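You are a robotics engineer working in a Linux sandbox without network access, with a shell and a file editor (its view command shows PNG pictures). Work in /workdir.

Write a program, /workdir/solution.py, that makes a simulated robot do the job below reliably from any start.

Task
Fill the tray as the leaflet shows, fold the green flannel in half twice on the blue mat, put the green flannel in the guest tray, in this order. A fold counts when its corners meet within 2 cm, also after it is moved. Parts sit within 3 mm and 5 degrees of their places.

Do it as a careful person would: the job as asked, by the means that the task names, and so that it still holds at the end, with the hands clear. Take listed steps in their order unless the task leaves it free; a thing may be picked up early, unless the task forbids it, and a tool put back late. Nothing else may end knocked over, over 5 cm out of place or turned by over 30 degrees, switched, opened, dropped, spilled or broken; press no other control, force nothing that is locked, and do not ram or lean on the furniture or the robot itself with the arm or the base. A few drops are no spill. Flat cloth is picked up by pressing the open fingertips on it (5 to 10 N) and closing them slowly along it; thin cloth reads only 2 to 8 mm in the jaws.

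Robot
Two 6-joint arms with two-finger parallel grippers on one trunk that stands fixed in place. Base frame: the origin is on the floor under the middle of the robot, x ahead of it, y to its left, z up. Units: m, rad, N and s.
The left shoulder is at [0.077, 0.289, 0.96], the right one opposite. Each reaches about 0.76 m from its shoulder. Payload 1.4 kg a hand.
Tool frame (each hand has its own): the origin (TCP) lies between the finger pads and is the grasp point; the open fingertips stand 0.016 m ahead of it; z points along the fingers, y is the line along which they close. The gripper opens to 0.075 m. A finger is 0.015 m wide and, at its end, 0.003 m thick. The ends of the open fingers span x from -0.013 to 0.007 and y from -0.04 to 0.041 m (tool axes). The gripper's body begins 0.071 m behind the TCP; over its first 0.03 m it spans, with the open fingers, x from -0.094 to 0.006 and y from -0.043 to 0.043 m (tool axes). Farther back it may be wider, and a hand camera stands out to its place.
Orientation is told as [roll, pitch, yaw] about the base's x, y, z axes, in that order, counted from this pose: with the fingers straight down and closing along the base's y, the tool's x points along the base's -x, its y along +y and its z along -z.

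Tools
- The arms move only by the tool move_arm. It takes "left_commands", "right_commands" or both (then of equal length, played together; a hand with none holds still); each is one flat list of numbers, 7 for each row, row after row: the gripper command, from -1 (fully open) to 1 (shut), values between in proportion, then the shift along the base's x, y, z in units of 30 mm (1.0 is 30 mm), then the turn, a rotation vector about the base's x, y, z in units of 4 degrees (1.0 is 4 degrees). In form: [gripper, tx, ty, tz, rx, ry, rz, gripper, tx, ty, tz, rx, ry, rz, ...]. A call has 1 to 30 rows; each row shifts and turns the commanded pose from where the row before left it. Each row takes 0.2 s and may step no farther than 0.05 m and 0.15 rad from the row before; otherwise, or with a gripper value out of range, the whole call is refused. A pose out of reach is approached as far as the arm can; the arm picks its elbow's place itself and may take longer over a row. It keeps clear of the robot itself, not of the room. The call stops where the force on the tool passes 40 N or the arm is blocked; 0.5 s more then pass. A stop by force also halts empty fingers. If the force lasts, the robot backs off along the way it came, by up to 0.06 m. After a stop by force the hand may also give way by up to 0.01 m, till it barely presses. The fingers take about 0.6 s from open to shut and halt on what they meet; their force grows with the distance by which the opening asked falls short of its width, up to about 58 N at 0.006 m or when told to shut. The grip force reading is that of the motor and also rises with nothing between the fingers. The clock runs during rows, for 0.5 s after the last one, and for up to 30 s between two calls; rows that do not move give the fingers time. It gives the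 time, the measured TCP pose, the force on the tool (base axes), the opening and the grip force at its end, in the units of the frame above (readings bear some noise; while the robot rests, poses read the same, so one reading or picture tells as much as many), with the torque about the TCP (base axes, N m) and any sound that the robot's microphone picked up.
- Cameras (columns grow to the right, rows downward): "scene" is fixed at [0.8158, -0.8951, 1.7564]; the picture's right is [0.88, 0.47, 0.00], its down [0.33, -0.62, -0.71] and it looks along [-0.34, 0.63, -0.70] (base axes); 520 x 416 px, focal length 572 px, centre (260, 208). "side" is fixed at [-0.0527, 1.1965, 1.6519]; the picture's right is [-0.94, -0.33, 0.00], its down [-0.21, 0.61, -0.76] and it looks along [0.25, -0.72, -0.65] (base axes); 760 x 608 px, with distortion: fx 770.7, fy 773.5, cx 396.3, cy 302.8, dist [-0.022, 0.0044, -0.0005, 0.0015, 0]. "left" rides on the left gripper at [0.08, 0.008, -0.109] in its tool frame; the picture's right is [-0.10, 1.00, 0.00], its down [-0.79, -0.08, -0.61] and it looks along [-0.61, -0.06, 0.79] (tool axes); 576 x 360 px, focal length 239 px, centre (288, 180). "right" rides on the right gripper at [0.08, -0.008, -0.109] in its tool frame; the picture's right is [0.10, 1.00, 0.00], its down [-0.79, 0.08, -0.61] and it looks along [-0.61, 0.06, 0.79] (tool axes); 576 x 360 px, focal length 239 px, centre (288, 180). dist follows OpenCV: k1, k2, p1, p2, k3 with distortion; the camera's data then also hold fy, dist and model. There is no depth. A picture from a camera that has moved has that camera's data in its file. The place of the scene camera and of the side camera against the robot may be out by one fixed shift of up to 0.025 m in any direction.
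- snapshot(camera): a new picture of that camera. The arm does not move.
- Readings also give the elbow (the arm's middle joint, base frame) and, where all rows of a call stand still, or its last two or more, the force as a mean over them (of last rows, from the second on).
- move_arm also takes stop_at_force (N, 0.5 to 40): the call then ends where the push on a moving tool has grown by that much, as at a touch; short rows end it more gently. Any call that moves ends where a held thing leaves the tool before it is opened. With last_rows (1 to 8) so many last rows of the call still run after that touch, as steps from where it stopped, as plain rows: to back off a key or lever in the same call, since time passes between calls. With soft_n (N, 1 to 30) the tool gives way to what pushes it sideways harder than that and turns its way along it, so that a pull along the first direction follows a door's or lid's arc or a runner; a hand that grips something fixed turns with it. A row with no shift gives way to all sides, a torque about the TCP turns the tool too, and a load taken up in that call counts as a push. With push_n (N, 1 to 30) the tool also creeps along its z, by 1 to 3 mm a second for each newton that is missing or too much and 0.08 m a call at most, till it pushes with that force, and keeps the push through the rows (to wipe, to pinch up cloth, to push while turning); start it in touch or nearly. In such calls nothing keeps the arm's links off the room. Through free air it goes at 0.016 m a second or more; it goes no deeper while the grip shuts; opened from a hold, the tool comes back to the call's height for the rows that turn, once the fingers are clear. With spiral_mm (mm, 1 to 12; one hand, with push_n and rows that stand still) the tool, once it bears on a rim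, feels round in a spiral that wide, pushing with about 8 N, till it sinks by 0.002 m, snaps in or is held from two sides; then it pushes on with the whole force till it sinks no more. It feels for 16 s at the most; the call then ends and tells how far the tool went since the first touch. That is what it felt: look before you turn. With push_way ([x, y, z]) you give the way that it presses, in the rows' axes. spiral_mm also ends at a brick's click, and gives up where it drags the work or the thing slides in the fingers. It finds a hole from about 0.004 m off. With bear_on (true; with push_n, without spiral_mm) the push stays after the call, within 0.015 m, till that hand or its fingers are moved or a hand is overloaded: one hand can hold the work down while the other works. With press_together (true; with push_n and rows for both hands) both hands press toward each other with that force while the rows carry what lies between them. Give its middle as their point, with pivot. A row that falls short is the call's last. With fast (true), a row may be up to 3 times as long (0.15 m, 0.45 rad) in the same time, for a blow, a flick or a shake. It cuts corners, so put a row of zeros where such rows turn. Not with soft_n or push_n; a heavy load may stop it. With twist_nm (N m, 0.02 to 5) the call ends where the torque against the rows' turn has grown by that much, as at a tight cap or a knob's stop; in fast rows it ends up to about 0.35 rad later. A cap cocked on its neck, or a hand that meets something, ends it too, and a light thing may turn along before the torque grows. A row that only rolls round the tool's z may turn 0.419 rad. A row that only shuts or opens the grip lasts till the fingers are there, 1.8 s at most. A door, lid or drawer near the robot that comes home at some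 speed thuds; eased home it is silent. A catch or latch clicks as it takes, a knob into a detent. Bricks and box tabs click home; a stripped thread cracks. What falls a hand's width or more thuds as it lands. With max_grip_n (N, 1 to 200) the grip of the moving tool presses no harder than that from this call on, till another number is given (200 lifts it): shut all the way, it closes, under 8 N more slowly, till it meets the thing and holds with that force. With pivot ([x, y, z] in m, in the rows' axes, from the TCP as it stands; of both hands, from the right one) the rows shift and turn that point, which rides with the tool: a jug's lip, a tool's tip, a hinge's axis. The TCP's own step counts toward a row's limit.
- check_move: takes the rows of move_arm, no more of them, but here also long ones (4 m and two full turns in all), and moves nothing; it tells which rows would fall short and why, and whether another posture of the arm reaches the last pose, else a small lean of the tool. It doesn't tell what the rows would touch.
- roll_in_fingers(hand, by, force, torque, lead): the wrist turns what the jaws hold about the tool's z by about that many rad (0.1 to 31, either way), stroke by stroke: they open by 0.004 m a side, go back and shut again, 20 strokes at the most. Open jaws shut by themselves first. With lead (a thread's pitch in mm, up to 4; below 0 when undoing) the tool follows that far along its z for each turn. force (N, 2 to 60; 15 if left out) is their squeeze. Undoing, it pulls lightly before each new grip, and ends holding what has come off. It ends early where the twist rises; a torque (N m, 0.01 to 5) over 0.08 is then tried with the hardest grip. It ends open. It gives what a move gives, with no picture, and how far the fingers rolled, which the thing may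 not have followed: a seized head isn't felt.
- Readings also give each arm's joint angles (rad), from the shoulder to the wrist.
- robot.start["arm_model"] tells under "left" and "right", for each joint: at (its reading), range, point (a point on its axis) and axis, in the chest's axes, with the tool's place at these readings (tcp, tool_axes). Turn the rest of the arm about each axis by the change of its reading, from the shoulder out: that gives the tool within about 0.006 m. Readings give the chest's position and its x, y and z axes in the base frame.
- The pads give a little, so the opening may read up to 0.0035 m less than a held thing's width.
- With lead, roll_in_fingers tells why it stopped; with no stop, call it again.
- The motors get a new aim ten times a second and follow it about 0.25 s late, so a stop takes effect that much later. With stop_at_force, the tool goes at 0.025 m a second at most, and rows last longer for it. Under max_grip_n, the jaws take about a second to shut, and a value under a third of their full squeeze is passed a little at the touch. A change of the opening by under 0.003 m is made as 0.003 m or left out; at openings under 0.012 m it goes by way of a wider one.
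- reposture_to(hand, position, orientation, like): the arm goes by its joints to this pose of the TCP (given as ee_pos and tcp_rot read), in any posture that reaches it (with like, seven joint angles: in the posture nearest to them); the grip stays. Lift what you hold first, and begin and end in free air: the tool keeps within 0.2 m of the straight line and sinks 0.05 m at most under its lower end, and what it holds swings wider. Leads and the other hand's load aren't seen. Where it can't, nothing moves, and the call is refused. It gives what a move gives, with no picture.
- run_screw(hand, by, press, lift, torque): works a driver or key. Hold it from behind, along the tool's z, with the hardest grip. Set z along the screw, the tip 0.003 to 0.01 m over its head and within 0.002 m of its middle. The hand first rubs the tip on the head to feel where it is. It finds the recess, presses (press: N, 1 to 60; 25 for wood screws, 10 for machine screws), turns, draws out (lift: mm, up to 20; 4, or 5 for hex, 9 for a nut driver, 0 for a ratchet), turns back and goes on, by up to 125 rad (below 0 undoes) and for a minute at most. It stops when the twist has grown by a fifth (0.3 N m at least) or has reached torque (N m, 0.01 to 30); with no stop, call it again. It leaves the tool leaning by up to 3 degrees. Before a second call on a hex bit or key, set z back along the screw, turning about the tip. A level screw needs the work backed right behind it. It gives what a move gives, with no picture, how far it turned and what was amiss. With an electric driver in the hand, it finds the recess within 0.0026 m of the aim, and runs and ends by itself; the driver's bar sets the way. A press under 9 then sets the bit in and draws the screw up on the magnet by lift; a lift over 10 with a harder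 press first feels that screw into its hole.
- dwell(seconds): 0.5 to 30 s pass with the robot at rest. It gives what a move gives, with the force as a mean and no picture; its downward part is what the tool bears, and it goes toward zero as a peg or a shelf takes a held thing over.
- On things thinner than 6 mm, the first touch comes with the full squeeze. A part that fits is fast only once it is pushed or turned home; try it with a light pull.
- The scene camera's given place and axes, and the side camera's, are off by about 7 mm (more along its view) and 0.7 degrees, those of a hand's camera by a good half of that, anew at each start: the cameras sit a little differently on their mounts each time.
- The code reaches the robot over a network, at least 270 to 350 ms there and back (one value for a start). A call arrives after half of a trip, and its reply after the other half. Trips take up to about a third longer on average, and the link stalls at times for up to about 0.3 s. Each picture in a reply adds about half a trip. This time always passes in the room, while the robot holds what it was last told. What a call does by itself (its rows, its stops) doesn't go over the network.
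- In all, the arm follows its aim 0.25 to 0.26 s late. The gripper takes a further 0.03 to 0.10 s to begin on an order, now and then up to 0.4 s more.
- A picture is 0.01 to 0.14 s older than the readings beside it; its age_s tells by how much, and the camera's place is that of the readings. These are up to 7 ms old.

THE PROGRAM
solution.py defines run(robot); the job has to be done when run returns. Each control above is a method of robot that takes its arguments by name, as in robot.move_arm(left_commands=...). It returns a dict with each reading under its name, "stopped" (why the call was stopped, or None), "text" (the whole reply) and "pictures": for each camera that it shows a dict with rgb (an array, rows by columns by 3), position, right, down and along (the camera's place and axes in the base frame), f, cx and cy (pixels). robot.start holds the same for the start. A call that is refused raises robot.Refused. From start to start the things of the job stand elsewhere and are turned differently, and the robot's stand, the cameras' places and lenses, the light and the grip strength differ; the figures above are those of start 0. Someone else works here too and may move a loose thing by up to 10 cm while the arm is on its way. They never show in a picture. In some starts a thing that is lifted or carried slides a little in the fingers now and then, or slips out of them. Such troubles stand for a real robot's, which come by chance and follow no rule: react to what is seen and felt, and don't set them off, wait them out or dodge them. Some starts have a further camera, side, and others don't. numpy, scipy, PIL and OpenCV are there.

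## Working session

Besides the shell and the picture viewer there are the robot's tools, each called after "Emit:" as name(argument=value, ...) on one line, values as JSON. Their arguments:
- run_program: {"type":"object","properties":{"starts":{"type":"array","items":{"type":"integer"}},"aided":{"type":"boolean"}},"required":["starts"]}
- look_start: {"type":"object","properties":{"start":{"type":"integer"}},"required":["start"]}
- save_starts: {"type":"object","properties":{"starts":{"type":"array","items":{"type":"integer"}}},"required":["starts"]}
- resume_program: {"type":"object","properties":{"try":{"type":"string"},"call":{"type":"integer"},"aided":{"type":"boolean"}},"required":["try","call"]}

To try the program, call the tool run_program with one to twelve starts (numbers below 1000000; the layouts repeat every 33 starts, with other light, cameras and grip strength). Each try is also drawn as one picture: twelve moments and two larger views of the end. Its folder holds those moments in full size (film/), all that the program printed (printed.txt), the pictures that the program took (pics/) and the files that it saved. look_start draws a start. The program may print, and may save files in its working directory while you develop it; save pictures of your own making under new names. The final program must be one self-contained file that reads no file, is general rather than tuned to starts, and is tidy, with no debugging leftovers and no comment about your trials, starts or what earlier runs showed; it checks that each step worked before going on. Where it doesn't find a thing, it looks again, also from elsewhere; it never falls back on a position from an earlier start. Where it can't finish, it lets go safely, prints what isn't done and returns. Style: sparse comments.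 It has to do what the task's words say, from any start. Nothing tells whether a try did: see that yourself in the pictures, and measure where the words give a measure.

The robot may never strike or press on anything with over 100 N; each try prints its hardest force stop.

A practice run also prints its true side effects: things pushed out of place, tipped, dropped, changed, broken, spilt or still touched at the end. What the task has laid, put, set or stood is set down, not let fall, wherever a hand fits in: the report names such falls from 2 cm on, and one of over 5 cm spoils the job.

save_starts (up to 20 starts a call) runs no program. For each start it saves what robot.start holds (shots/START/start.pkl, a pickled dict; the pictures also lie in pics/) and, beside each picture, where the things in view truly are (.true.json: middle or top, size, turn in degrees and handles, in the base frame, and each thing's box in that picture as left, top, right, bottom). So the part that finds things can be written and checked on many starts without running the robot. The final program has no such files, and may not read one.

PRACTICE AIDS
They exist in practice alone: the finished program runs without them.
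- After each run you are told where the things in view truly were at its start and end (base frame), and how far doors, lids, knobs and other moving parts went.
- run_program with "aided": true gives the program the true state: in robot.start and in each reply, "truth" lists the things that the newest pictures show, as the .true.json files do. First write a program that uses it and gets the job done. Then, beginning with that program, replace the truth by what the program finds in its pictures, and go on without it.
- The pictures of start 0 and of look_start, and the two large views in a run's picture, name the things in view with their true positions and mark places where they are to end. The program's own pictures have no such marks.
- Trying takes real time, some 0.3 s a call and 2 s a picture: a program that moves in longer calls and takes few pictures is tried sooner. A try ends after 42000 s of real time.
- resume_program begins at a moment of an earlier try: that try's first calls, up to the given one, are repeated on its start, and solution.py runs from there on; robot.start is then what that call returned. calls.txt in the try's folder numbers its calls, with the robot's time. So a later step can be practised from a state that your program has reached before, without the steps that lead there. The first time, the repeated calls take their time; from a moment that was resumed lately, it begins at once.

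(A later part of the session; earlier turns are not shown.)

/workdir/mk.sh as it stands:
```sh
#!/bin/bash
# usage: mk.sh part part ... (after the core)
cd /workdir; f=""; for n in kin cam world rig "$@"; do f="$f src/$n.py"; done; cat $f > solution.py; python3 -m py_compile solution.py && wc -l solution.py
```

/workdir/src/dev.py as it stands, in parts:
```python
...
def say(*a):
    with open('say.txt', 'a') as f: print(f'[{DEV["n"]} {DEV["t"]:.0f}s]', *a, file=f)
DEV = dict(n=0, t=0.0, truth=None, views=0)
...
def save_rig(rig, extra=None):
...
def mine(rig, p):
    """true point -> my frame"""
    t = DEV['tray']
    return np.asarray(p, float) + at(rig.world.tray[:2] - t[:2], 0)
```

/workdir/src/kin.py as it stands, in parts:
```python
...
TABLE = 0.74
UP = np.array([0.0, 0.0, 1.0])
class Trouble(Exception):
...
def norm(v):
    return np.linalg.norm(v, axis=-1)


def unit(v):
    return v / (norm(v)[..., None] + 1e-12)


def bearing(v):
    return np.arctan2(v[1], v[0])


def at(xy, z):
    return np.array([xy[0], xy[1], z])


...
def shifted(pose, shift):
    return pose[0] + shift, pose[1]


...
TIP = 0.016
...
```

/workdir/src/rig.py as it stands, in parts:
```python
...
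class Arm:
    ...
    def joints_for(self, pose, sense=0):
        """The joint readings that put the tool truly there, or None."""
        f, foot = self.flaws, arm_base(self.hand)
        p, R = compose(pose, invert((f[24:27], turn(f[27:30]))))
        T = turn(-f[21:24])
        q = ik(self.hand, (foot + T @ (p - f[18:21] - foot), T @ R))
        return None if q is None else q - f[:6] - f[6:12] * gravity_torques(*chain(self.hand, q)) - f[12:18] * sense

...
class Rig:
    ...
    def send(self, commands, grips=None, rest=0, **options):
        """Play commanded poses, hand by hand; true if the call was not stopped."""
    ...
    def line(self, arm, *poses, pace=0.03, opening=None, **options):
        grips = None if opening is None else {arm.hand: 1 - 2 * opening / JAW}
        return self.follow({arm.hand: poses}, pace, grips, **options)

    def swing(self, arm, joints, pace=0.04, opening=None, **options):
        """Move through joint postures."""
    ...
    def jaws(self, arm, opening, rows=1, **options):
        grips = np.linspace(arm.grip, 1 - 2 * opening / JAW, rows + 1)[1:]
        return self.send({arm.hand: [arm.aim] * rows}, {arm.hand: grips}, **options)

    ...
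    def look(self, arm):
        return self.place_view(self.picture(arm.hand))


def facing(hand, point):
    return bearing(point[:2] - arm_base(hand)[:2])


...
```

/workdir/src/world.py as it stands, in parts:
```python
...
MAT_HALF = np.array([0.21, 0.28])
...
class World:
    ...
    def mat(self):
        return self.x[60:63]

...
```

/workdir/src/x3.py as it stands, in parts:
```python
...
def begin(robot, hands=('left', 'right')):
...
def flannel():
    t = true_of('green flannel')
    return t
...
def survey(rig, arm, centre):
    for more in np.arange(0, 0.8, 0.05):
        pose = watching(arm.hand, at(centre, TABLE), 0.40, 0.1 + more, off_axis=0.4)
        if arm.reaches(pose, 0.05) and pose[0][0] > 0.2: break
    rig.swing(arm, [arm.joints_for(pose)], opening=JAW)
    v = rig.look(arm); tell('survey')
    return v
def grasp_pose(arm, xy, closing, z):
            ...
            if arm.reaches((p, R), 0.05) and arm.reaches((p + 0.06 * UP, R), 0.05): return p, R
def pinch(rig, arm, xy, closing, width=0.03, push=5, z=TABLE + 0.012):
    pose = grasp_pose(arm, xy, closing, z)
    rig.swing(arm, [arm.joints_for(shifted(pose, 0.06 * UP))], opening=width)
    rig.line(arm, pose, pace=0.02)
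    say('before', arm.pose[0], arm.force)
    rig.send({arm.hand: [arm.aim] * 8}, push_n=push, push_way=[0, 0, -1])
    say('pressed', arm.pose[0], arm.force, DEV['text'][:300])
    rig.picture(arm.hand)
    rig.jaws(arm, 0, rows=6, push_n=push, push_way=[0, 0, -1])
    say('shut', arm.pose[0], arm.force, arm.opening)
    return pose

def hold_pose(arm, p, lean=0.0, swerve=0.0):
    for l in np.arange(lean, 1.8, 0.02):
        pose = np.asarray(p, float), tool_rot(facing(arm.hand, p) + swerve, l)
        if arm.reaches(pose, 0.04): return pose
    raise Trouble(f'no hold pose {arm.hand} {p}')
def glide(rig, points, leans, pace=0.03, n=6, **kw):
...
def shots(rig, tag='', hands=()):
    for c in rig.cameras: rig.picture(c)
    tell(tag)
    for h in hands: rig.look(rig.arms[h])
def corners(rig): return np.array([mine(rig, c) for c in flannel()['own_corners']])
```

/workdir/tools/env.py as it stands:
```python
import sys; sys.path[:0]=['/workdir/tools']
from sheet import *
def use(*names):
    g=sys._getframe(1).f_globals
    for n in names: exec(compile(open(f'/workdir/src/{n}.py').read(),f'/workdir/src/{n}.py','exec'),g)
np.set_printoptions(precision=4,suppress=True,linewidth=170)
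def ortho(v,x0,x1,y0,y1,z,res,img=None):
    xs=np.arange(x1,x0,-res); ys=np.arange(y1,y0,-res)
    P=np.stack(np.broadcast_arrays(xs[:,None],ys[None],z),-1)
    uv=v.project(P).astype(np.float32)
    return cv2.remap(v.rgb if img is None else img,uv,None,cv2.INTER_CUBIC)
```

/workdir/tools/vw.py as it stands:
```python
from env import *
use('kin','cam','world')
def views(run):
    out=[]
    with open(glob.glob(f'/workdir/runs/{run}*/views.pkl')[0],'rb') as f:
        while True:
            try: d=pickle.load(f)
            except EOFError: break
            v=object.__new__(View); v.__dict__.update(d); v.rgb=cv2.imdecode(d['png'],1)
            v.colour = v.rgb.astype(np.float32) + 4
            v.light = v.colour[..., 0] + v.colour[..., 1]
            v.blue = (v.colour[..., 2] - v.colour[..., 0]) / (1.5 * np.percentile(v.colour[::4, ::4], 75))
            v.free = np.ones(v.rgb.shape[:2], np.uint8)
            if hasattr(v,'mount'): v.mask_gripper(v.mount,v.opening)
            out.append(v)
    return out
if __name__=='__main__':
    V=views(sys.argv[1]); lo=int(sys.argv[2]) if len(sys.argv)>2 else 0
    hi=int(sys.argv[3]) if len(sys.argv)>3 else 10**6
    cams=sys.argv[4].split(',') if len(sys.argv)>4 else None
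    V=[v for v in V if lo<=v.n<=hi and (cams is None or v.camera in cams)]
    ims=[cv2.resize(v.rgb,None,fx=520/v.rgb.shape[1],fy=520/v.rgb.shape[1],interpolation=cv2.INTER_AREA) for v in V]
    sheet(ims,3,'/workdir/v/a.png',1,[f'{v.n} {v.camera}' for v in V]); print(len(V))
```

View /workdir/v/a.png

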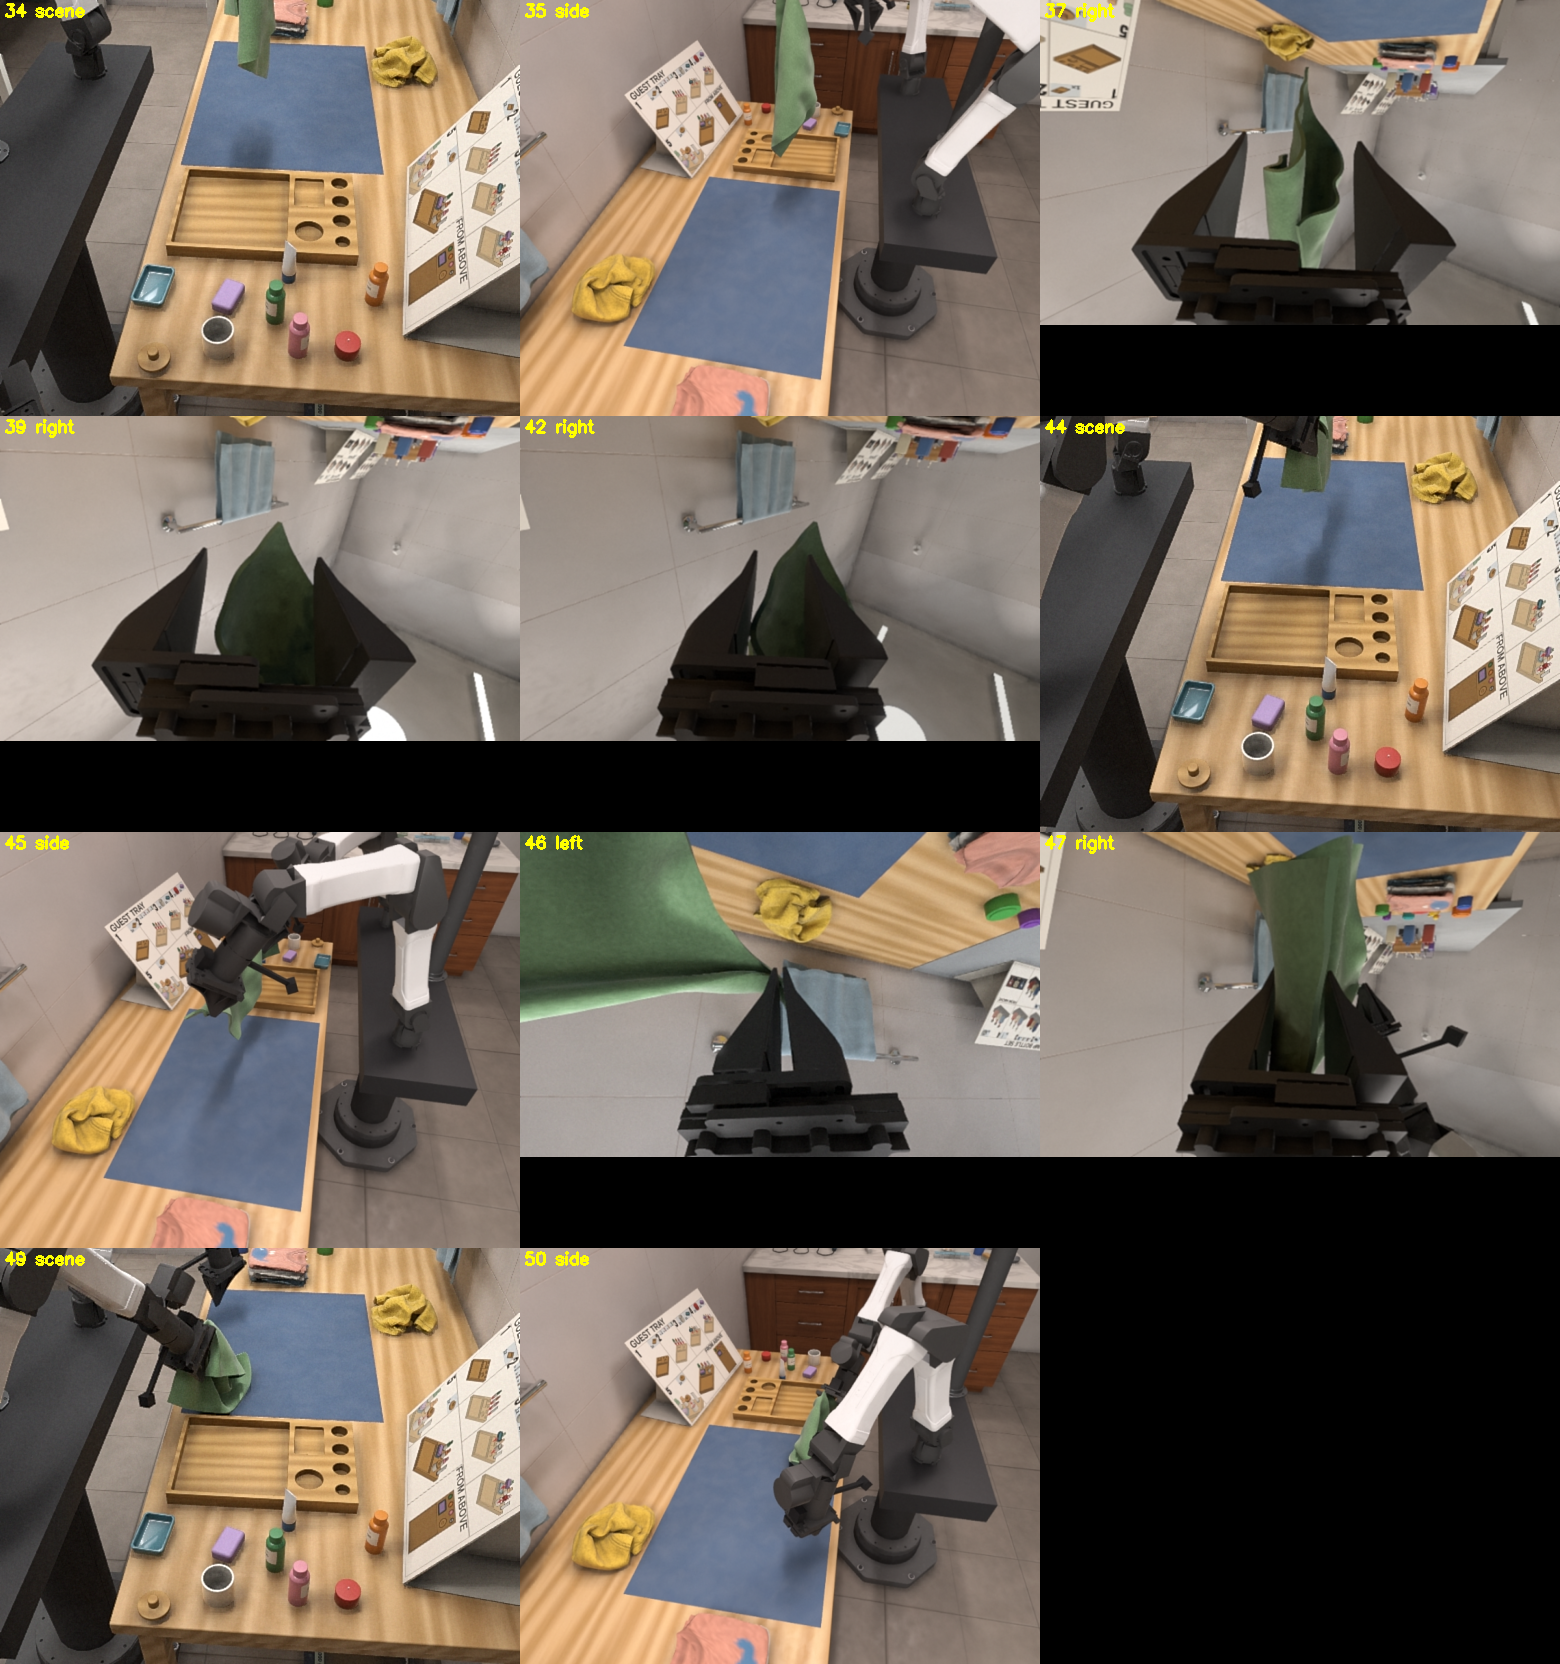

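```bash
cd /workdir
python3 - <<'E'
s=open('/workdir/src/x3.py').read()
a=s.index('def pinch('); b=s.index('def hold_pose')
s=s[:a]+'''def pinch(rig, arm, xy, closing, width=0.03, push=6, swing=True, pics=False):
    pose = grasp_pose(arm, xy, closing, TABLE + 0.004)
    if pose is None: raise Trouble('no grasp pose')
    above = shifted(pose, 0.05 * UP)
    if swing: rig.swing(arm, [arm.joints_for(shifted(pose, 0.06 * UP))], opening=width)
    rig.line(arm, above, pose, pace=0.02, opening=width)
    z0, f0 = arm.pose[0][2] + TIP * arm.pose[1][2, 2] - TABLE, arm.force
    rig.send({arm.hand: [arm.aim] * 5}, push_n=push, push_way=[0, 0, -1])
    z1, f1 = arm.pose[0][2] + TIP * arm.pose[1][2, 2] - TABLE, arm.force
    if pics: rig.look(arm)
    if not rig.jaws(arm, 0, rows=int(width / 0.005), push_n=push, push_way=[0, 0, -1]): rig.jaws(arm, 0)
    z2, f2 = arm.pose[0][2] + TIP * arm.pose[1][2, 2] - TABLE, arm.force
    if pics: rig.look(arm)
    say('pinch', arm.hand, 'lean', np.arccos(-pose[1][2, 2]).round(2), 'z', np.round([z0 * 1000, z1 * 1000, z2 * 1000], 1), 'f', f0[2], f1[2], f2[2], 'open', arm.opening, 'miss', (arm.pose[0] - pose[0])[:2] * 1000)
    return pose

'''+s[b:]
open('/workdir/src/x3.py','w').write(s)
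E
cat > src/x4.py <<'E'

def need(arm):
    if arm.opening < 0.0006: raise Trouble(arm.hand + ' empty')
def tipof(arm): return arm.pose[0] + TIP * arm.pose[1][:, 2]
def run(robot):
    t0 = time.time()
    rig = begin(robot)
    L, R = rig.arms['left'], rig.arms['right']
    survey(rig, L, rig.world.mat[:2] + [0, -0.1])
    save_rig(rig, DEV['tray'])
    x0, y0 = rig.world.mat[:2] - MAT_HALF
    c, centre = corners(rig)[3], mine(rig, flannel()['centre'])
    inward = unit((centre - c)[:2])
    pose = pinch(rig, L, c[:2] + 0.05 * inward, bearing(inward) + np.pi / 2, width=0.045); need(L)
    rig.line(L, shifted(pose, 0.08 * UP))
    H = np.array([x0 + 0.06, y0 + 0.0])
    glide(rig, {'left': [at(H + [0.05, 0.1], 1.0), at(H, 1.21)]}, {'left': [0.6, 1.0]}, rest=4); need(L)
    shots(rig, 'hang')
    cs = corners(rig); k = cs[:, 2].argmin(); tip = cs[k]
    length = norm(tipof(L) - tip); say('length', length, L.opening)
    d = unit(np.array([0.15, 1.0]))
    glide(rig, {'left': [at(H, TABLE + length + 0.03), at(H + d * 0.08, TABLE + length - 0.03), at(H + d * 0.25, TABLE + 0.6 * length), at(H + d * (length + 0.0), 0.80)]}, {'left': [0.8, 0.7, 0.5, 0.3]}, n=3); need(L)
    shots(rig, 'trailed')
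    tip = corners(rig)[k]
    rig.swing(R, [R.joints_for(hold_pose(R, at(tip[:2] - 0.03 * d, 0.86), 0.6))])
    rig.look(R)
    save_rig(rig, DEV['tray'])
    pose = pinch(rig, R, tip[:2] + 0.025 * d, facing('right', tip) + np.pi / 2, pics=True); need(R)
    rig.line(R, shifted(pose, 0.04 * UP))
    span = length - 0.045
    a = np.array([x0 + 0.2, y0 + 0.02]); d = np.array([0.0, 1.0])
    glide(rig, {'left': [at(a + d * span, 1.05)], 'right': [at(a, 1.05)]}, {'left': [0.6], 'right': [0.9]}, rest=4)
    shots(rig, 'taut', ['left', 'right']); say(L.opening, R.opening, L.force, R.force); need(L); need(R)
    save_rig(rig, DEV['tray'])
    depth = 1.05 - corners(rig)[:, 2].min()
    b = np.array([x0 + 0.0, y0 + 0.02])
    glide(rig, {'left': [at(a + d * span, TABLE + depth + 0.01), at((a + b) / 2 + d * span, TABLE + 0.7 * depth), at(b + d * span, 0.79)], 'right': [at(a, TABLE + depth + 0.01), at((a + b) / 2, TABLE + 0.7 * depth), at(b, 0.81)]}, {'left': [0.5, 0.3, 0.2], 'right': [0.8, 0.7, 0.6]}, rest=2, n=3)
    shots(rig, 'laid')
    rig.jaws(L, 0.04, rows=2)
    rig.line(L, shifted(L.pose, 0.08 * UP))
    survey(rig, L, rig.world.mat[:2] + [0, -0.05])
    save_rig(rig, DEV['tray']); say('real', time.time() - t0)
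E
./mk.sh x3 x4 dev
```

```text
1031 solution.py
```

Emit:
run_program(starts=[0,3,31], aided=true)

```text
start 0: the program ran to its end; ended at 114 s after 57 calls; force stops 0; side effects: face towel is still touched; picture: runs/010_start0/film.png
truly, at the start (base frame, m): green mini bottle middle [0.665, -0.061, 0.781], turned 22.0 degrees; orange mini bottle middle [0.614, -0.189, 0.781], turned -105.0 degrees; pink mini bottle middle [0.569, -0.277, 0.781], turned 121.0 degrees; mini toothpaste middle [0.668, -0.148, 0.782], turned 118.0 degrees; teal dish middle [0.326, -0.172, 0.749], turned -90.0 degrees; lilac soap middle [0.413, -0.186, 0.751], turned -32.0 degrees; china pot middle [0.439, -0.294, 0.762], turned -32.0 degrees; red votive candle middle [0.5, -0.188, 0.754], turned 49.0 degrees; bamboo lid middle [0.354, -0.287, 0.753], turned 105.0 degrees; green flannel middle [0.51, 0.286, 0.764], its own corners [[0.596, 0.283, 0.748], [0.507, 0.253, 0.743], [0.554, 0.227, 0.76], [0.446, 0.427, 0.744]], 22% lying open; blue mat top [0.48, 0.425, 0.74], turned 90.0 degrees; guest tray top [0.398, 0.0, 0.748], turned -90.0 degrees; guest tray middle [0.455, 0.0, 0.754], turned -90.0 degrees
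truly, at the end (base frame, m): green mini bottle middle [0.665, -0.061, 0.781], turned 22.0 degrees; orange mini bottle middle [0.614, -0.189, 0.781], turned -105.0 degrees; pink mini bottle middle [0.569, -0.277, 0.781], turned 121.0 degrees; mini toothpaste middle [0.668, -0.148, 0.782], turned 118.0 degrees; teal dish middle [0.326, -0.172, 0.749], turned -90.0 degrees; lilac soap middle [0.413, -0.186, 0.751], turned -32.0 degrees; china pot middle [0.439, -0.294, 0.762], turned -32.0 degrees; red votive candle middle [0.5, -0.188, 0.754], turned 49.0 degrees; bamboo lid middle [0.354, -0.287, 0.753], turned 105.0 degrees; green flannel middle [0.327, 0.345, 0.756], its own corners [[0.44, 0.331, 0.743], [0.267, 0.154, 0.806], [0.383, 0.4, 0.749], [0.238, 0.499, 0.742]], 42% lying open; blue mat top [0.48, 0.425, 0.74], turned 90.0 degrees; guest tray top [0.398, 0.0, 0.748], turned -90.0 degrees; guest tray middle [0.455, 0.0, 0.754], turned -90.0 degrees

start 3: the program ran to its end; ended at 117 s after 57 calls; force stops 0; side effects: face towel is still touched; picture: runs/010_start3/film.png
truly, at the start (base frame, m): green mini bottle middle [0.484, -0.226, 0.781], turned -106.0 degrees; orange mini bottle middle [0.643, -0.179, 0.781], turned -116.0 degrees; pink mini bottle middle [0.521, -0.284, 0.781], turned 127.0 degrees; mini toothpaste middle [0.503, -0.145, 0.782], turned 132.0 degrees; teal dish middle [0.284, -0.184, 0.749], turned 84.0 degrees; lilac soap middle [0.408, -0.198, 0.751], turned 70.0 degrees; china pot middle [0.403, -0.285, 0.762], turned 55.0 degrees; red votive candle middle [0.594, -0.28, 0.754], turned -142.0 degrees; bamboo lid middle [0.311, -0.315, 0.753], turned 77.0 degrees; green flannel middle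 [0.446, 0.345, 0.764], its own corners [[0.556, 0.386, 0.745], [0.446, 0.31, 0.744], [0.504, 0.294, 0.744], [0.371, 0.486, 0.749]], 23% lying open; blue mat top [0.48, 0.425, 0.74], turned 90.0 degrees; guest tray top [0.398, 0.0, 0.748], turned -90.0 degrees; guest tray middle [0.455, 0.0, 0.754], turned -90.0 degrees
truly, at the end (base frame, m): green mini bottle middle [0.484, -0.226, 0.781], turned -106.0 degrees; orange mini bottle middle [0.643, -0.179, 0.781], turned -116.0 degrees; pink mini bottle middle [0.521, -0.284, 0.781], turned 127.0 degrees; mini toothpaste middle [0.503, -0.145, 0.782], turned 132.0 degrees; teal dish middle [0.284, -0.184, 0.749], turned 84.0 degrees; lilac soap middle [0.408, -0.198, 0.751], turned 70.0 degrees; china pot middle [0.403, -0.285, 0.762], turned 55.0 degrees; red votive candle middle [0.594, -0.28, 0.754], turned -142.0 degrees; bamboo lid middle [0.311, -0.315, 0.753], turned 77.0 degrees; green flannel middle [0.315, 0.357, 0.753], its own corners [[0.351, 0.386, 0.743], [0.265, 0.145, 0.749], [0.45, 0.356, 0.746], [0.224, 0.547, 0.739]], 45% lying open; blue mat top [0.48, 0.425, 0.74], turned 90.0 degrees; guest tray top [0.398, 0.0, 0.748], turned -90.0 degrees; guest tray middle [0.455, 0.0, 0.754], turned -90.0 degrees

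start 31: the program ran to its end; ended at 113 s after 56 calls; force stops 0; side effects: face towel is still touched; picture: runs/010_start31/film.png
truly, at the start (base frame, m): green mini bottle middle [0.588, -0.173, 0.781], turned -10.0 degrees; orange mini bottle middle [0.545, -0.077, 0.781], turned 97.0 degrees; pink mini bottle middle [0.664, -0.101, 0.781], turned 84.0 degrees; mini toothpaste middle [0.676, 0.07, 0.782], turned 18.0 degrees; teal dish middle [0.339, -0.072, 0.749], turned -15.0 degrees; lilac soap middle [0.489, -0.175, 0.751], turned 145.0 degrees; china pot middle [0.479, -0.091, 0.762], turned -15.0 degrees; red votive candle middle [0.599, -0.119, 0.754], turned -83.0 degrees; bamboo lid middle [0.319, -0.154, 0.753], turned -102.0 degrees; green flannel middle [0.427, 0.426, 0.763], its own corners [[0.511, 0.504, 0.744], [0.443, 0.394, 0.743], [0.493, 0.394, 0.751], [0.313, 0.527, 0.743]], 24% lying open; blue mat top [0.48, 0.525, 0.74], turned 90.0 degrees; guest tray top [0.398, 0.1, 0.748], turned -90.0 degrees; guest tray middle [0.455, 0.1, 0.754], turned -90.0 degrees
truly, at the end (base frame, m): green mini bottle middle [0.588, -0.173, 0.781], turned -10.0 degrees; orange mini bottle middle [0.545, -0.077, 0.781], turned 97.0 degrees; pink mini bottle middle [0.664, -0.101, 0.781], turned 84.0 degrees; mini toothpaste middle [0.676, 0.07, 0.782], turned 18.0 degrees; teal dish middle [0.339, -0.072, 0.749], turned -15.0 degrees; lilac soap middle [0.489, -0.175, 0.751], turned 145.0 degrees; china pot middle [0.479, -0.091, 0.762], turned -15.0 degrees; red votive candle middle [0.599, -0.119, 0.754], turned -83.0 degrees; bamboo lid middle [0.319, -0.154, 0.753], turned -102.0 degrees; green flannel middle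 [0.327, 0.429, 0.75], its own corners [[0.499, 0.419, 0.743], [0.263, 0.237, 0.775], [0.401, 0.502, 0.75], [0.263, 0.525, 0.743]], 52% lying open; blue mat top [0.48, 0.525, 0.74], turned 90.0 degrees; guest tray top [0.398, 0.1, 0.748], turned -90.0 degrees; guest tray middle [0.455, 0.1, 0.754], turned -90.0 degrees
```

```bash
cd /workdir; for d in runs/010*; do echo $d; cut -c1-260 $d/say.txt | tail -n +12; done; cd tools; python3 vw.py 010_start0 25
```

```text
runs/010_start0
[28 64s] pinch left lean 0.0 z [9.8 6.1 5.8] f 2.0 7.2 9.5 open 0.0065 miss [-1.3605  1.001 ]
[32 72s] hang {'centre': [0.365, 0.139, 1.056], 'own_corners': [[0.334, 0.151, 0.934], [0.363, 0.082, 0.866], [0.384, 0.209, 1.077], [0.352, 0.197, 1.134]], 'top_z': 1.205, 'lies_open': 0.11}
[32 72s] length 0.32160954145457826 0.006
[35 78s] trailed {'centre': [0.396, 0.357, 0.756], 'own_corners': [[0.295, 0.271, 0.751], [0.395, 0.154, 0.743], [0.386, 0.445, 0.742], [0.341, 0.465, 0.743]], 'top_z': 0.786, 'lies_open': 0.36}
[42 94s] STOP stopped in row 5 (right hand): the held thing left the tool; the commanded pose is now the measured one []
[44 95s] pinch right lean 0.45 z [9.3 5.1 8.3] f -0.8 4.2 0.5 open 0.0022 miss [ 9.8159 10.7122]
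[48 101s] taut {'centre': [0.491, 0.348, 0.951], 'own_corners': [[0.449, 0.345, 0.784], [0.455, 0.158, 1.036], [0.497, 0.408, 0.882], [0.456, 0.486, 0.959]], 'top_z': 1.037, 'lies_open': 0.24}
[50 101s] 0.006 0.0022 [-1.8 -0.8 -1. ] [-0.8 -1.2 -1.7]
[53 107s] laid {'centre': [0.325, 0.346, 0.756], 'own_corners': [[0.44, 0.331, 0.743], [0.267, 0.154, 0.806], [0.383, 0.4, 0.752], [0.237, 0.493, 0.742]], 'top_z': 0.806, 'lies_open': 0.41}
[57 114s] survey {'centre': [0.327, 0.345, 0.756], 'own_corners': [[0.44, 0.331, 0.743], [0.267, 0.154, 0.806], [0.383, 0.4, 0.749], [0.238, 0.499, 0.742]], 'top_z': 0.806, 'lies_open': 0.42}
[57 114s] real 325.14271688461304
[57 114s] cpu 2.433678606
runs/010_start3
[28 65s] pinch left lean 0.0 z [9.  6.8 7. ] f 3.6 6.9 10.4 open 0.0041 miss [ 2.4533 -3.1744]
[33 76s] hang {'centre': [0.348, 0.149, 1.004], 'own_corners': [[0.382, 0.109, 0.919], [0.346, 0.147, 0.793], [0.321, 0.19, 0.963], [0.352, 0.131, 1.228]], 'top_z': 1.228, 'lies_open': 0.12}
[33 76s] length 0.3874209030136425 0.004
[36 82s] trailed {'centre': [0.384, 0.379, 0.753], 'own_corners': [[0.396, 0.272, 0.76], [0.351, 0.178, 0.748], [0.369, 0.409, 0.743], [0.431, 0.549, 0.794]], 'top_z': 0.802, 'lies_open': 0.48}
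[44 98s] pinch right lean 0.45 z [9.5 6.2 5.8] f 1.7 4.1 5.7 open 0.0029 miss [11.5365 12.3761]
[48 104s] taut {'centre': [0.473, 0.364, 0.952], 'own_corners': [[0.387, 0.378, 0.82], [0.459, 0.147, 0.983], [0.485, 0.378, 0.839], [0.508, 0.521, 1.053]], 'top_z': 1.054, 'lies_open': 0.3}
[50 104s] 0.004 0.0029 [ 0.2  0.4 -0.3] [ 1.   1.  -0.3]
[53 110s] laid {'centre': [0.318, 0.361, 0.755], 'own_corners': [[0.351, 0.386, 0.743], [0.265, 0.145, 0.75], [0.451, 0.359, 0.746], [0.313, 0.535, 0.781]], 'top_z': 0.791, 'lies_open': 0.41}
[57 116s] survey {'centre': [0.315, 0.357, 0.753], 'own_corners': [[0.351, 0.386, 0.743], [0.265, 0.145, 0.749], [0.45, 0.356, 0.746], [0.224, 0.547, 0.739]], 'top_z': 0.777, 'lies_open': 0.45}
[57 116s] real 296.43971824645996
[57 116s] cpu 2.4426151899999997
runs/010_start31
[28 63s] pinch left lean 0.0 z [9.6 6.3 5.9] f 1.9 6.1 10.0 open 0.0071 miss [9.6401 5.8524]
[32 71s] hang {'centre': [0.362, 0.232, 1.078], 'own_corners': [[0.405, 0.281, 0.957], [0.351, 0.181, 0.89], [0.347, 0.294, 1.103], [0.346, 0.292, 1.124]], 'top_z': 1.221, 'lies_open': 0.11}
[32 71s] length 0.2953589897973551 0.0068
[35 77s] trailed {'centre': [0.39, 0.432, 0.754], 'own_corners': [[0.389, 0.342, 0.743], [0.328, 0.246, 0.743], [0.43, 0.504, 0.743], [0.33, 0.527, 0.743]], 'top_z': 0.791, 'lies_open': 0.38}
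[43 94s] pinch right lean 0.65 z [9.3 5.7 5.8] f 0.8 3.0 5.0 open 0.002 miss [ 9.207  15.0781]
[47 100s] taut {'centre': [0.481, 0.443, 0.944], 'own_corners': [[0.477, 0.455, 0.777], [0.452, 0.246, 0.995], [0.491, 0.52, 0.893], [0.448, 0.545, 0.937]], 'top_z': 1.047, 'lies_open': 0.22}
[49 100s] 0.0068 0.002 [-1.4 -0.9 -1.1] [-0.9 -0.1 -1.2]
[52 106s] laid {'centre': [0.33, 0.429, 0.751], 'own_corners': [[0.499, 0.42, 0.743], [0.263, 0.237, 0.775], [0.401, 0.503, 0.75], [0.265, 0.52, 0.743]], 'top_z': 0.784, 'lies_open': 0.5}
[56 113s] survey {'centre': [0.327, 0.429, 0.75], 'own_corners': [[0.499, 0.419, 0.743], [0.263, 0.237, 0.775], [0.401, 0.502, 0.75], [0.263, 0.525, 0.743]], 'top_z': 0.782, 'lies_open': 0.52}
[56 113s] real 316.6386661529541
[56 113s] cpu 2.936283259
14
```

View /workdir/v/a.png

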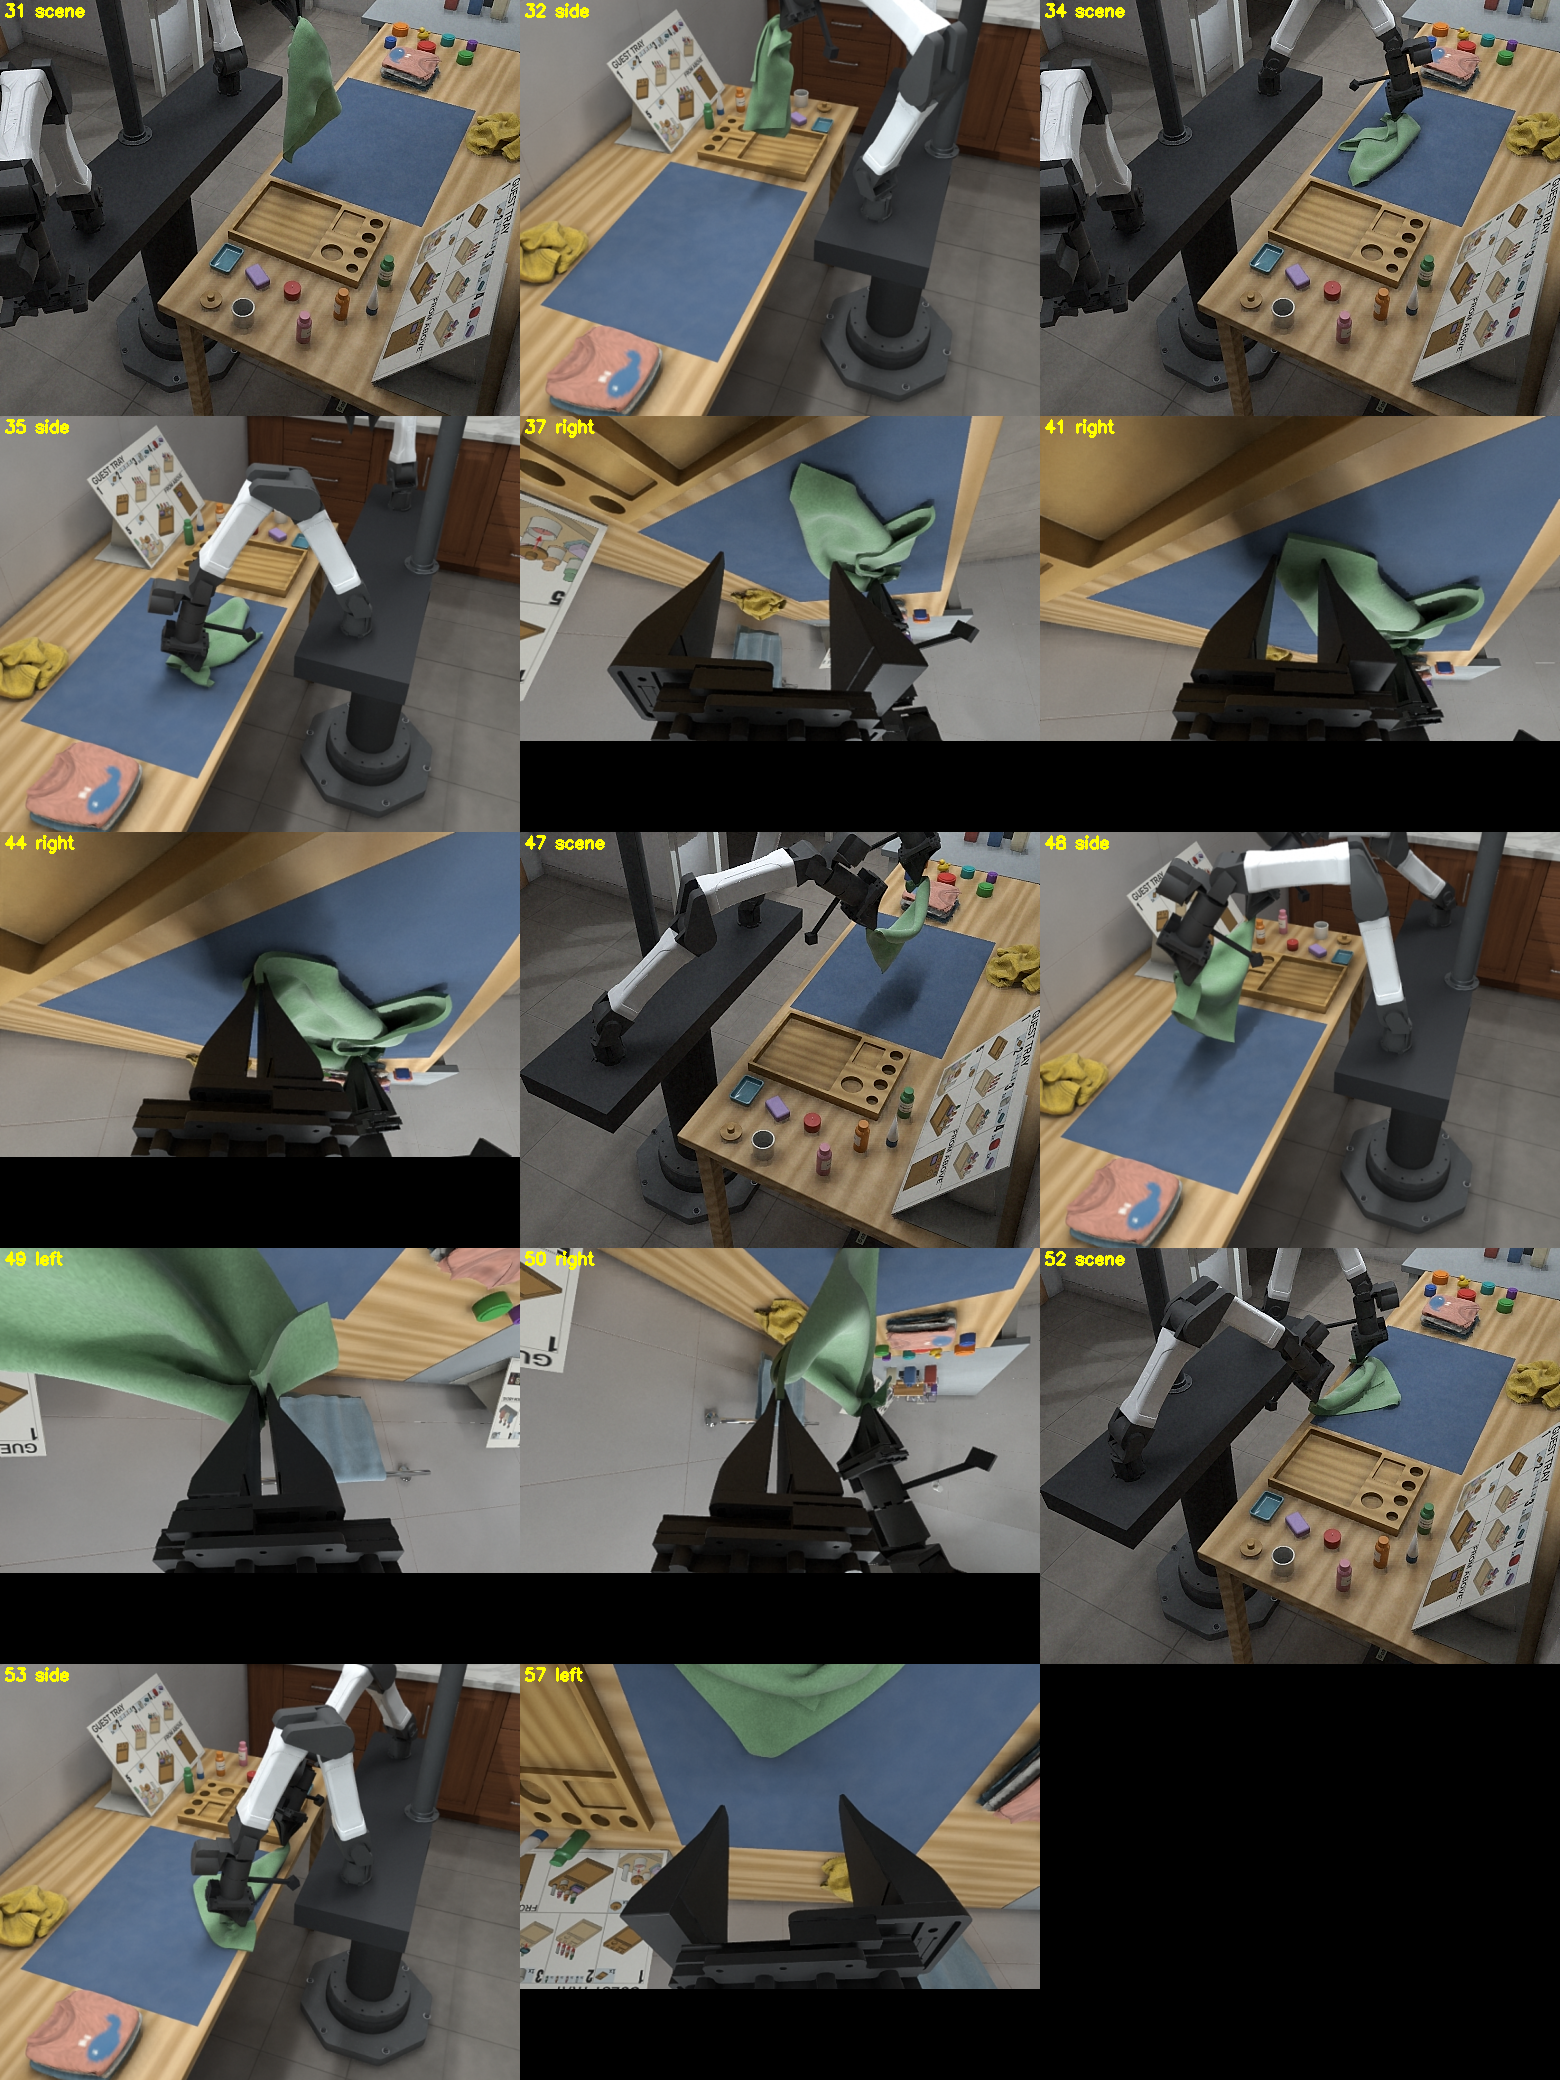

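```bash
cd /workdir/tools; cat > c3.py <<'E'
from vw import *
for r in ('010_start0','010_start3','010_start31'):
    V=[v for v in views(r) if v.camera=='right' and 36<v.n<46]
    for v in V: print(r,v.n,v.tool[0],v.state[0][0], np.arccos(-v.tool[1][2,2]).round(3))
    c=V[0].truth
E
python3 c3.py; sed -n 36,45p ../runs/010_start3/calls.txt | cut -c1-250; python3 vw.py 010_start3 36 57 right,left
```

```text
010_start0 37 [0.3908 0.1261 0.8636] [0.388  0.1347 0.8727] 0.601
010_start0 41 [0.397  0.1759 0.7602] [0.3926 0.1862 0.7687] 0.469
010_start0 44 [0.4015 0.1852 0.7618] [0.3974 0.1955 0.7713] 0.511
010_start3 38 [0.3515 0.1494 0.8626] [0.3505 0.1514 0.8674] 0.6
010_start3 42 [0.3582 0.205  0.7605] [0.3542 0.209  0.767 ] 0.474
010_start3 44 [0.365  0.214  0.7605] [0.3604 0.2177 0.7664] 0.52
010_start31 37 [0.3239 0.2138 0.8616] [0.328  0.2108 0.8607] 0.606
010_start31 41 [0.3337 0.2622 0.7591] [0.3372 0.2609 0.7576] 0.681
010_start31 43 [0.3373 0.2737 0.7587] [0.3414 0.2723 0.7561] 0.734
36 82.3 s snapshot
37 88.3 s move_arm
38 88.6 s snapshot
39 90.5 s move_arm
40 92.3 s move_arm
41 94.1 s move_arm
42 94.4 s snapshot
43 97.7 s move_arm
44 98.0 s snapshot
45 99.7 s move_arm
6
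```

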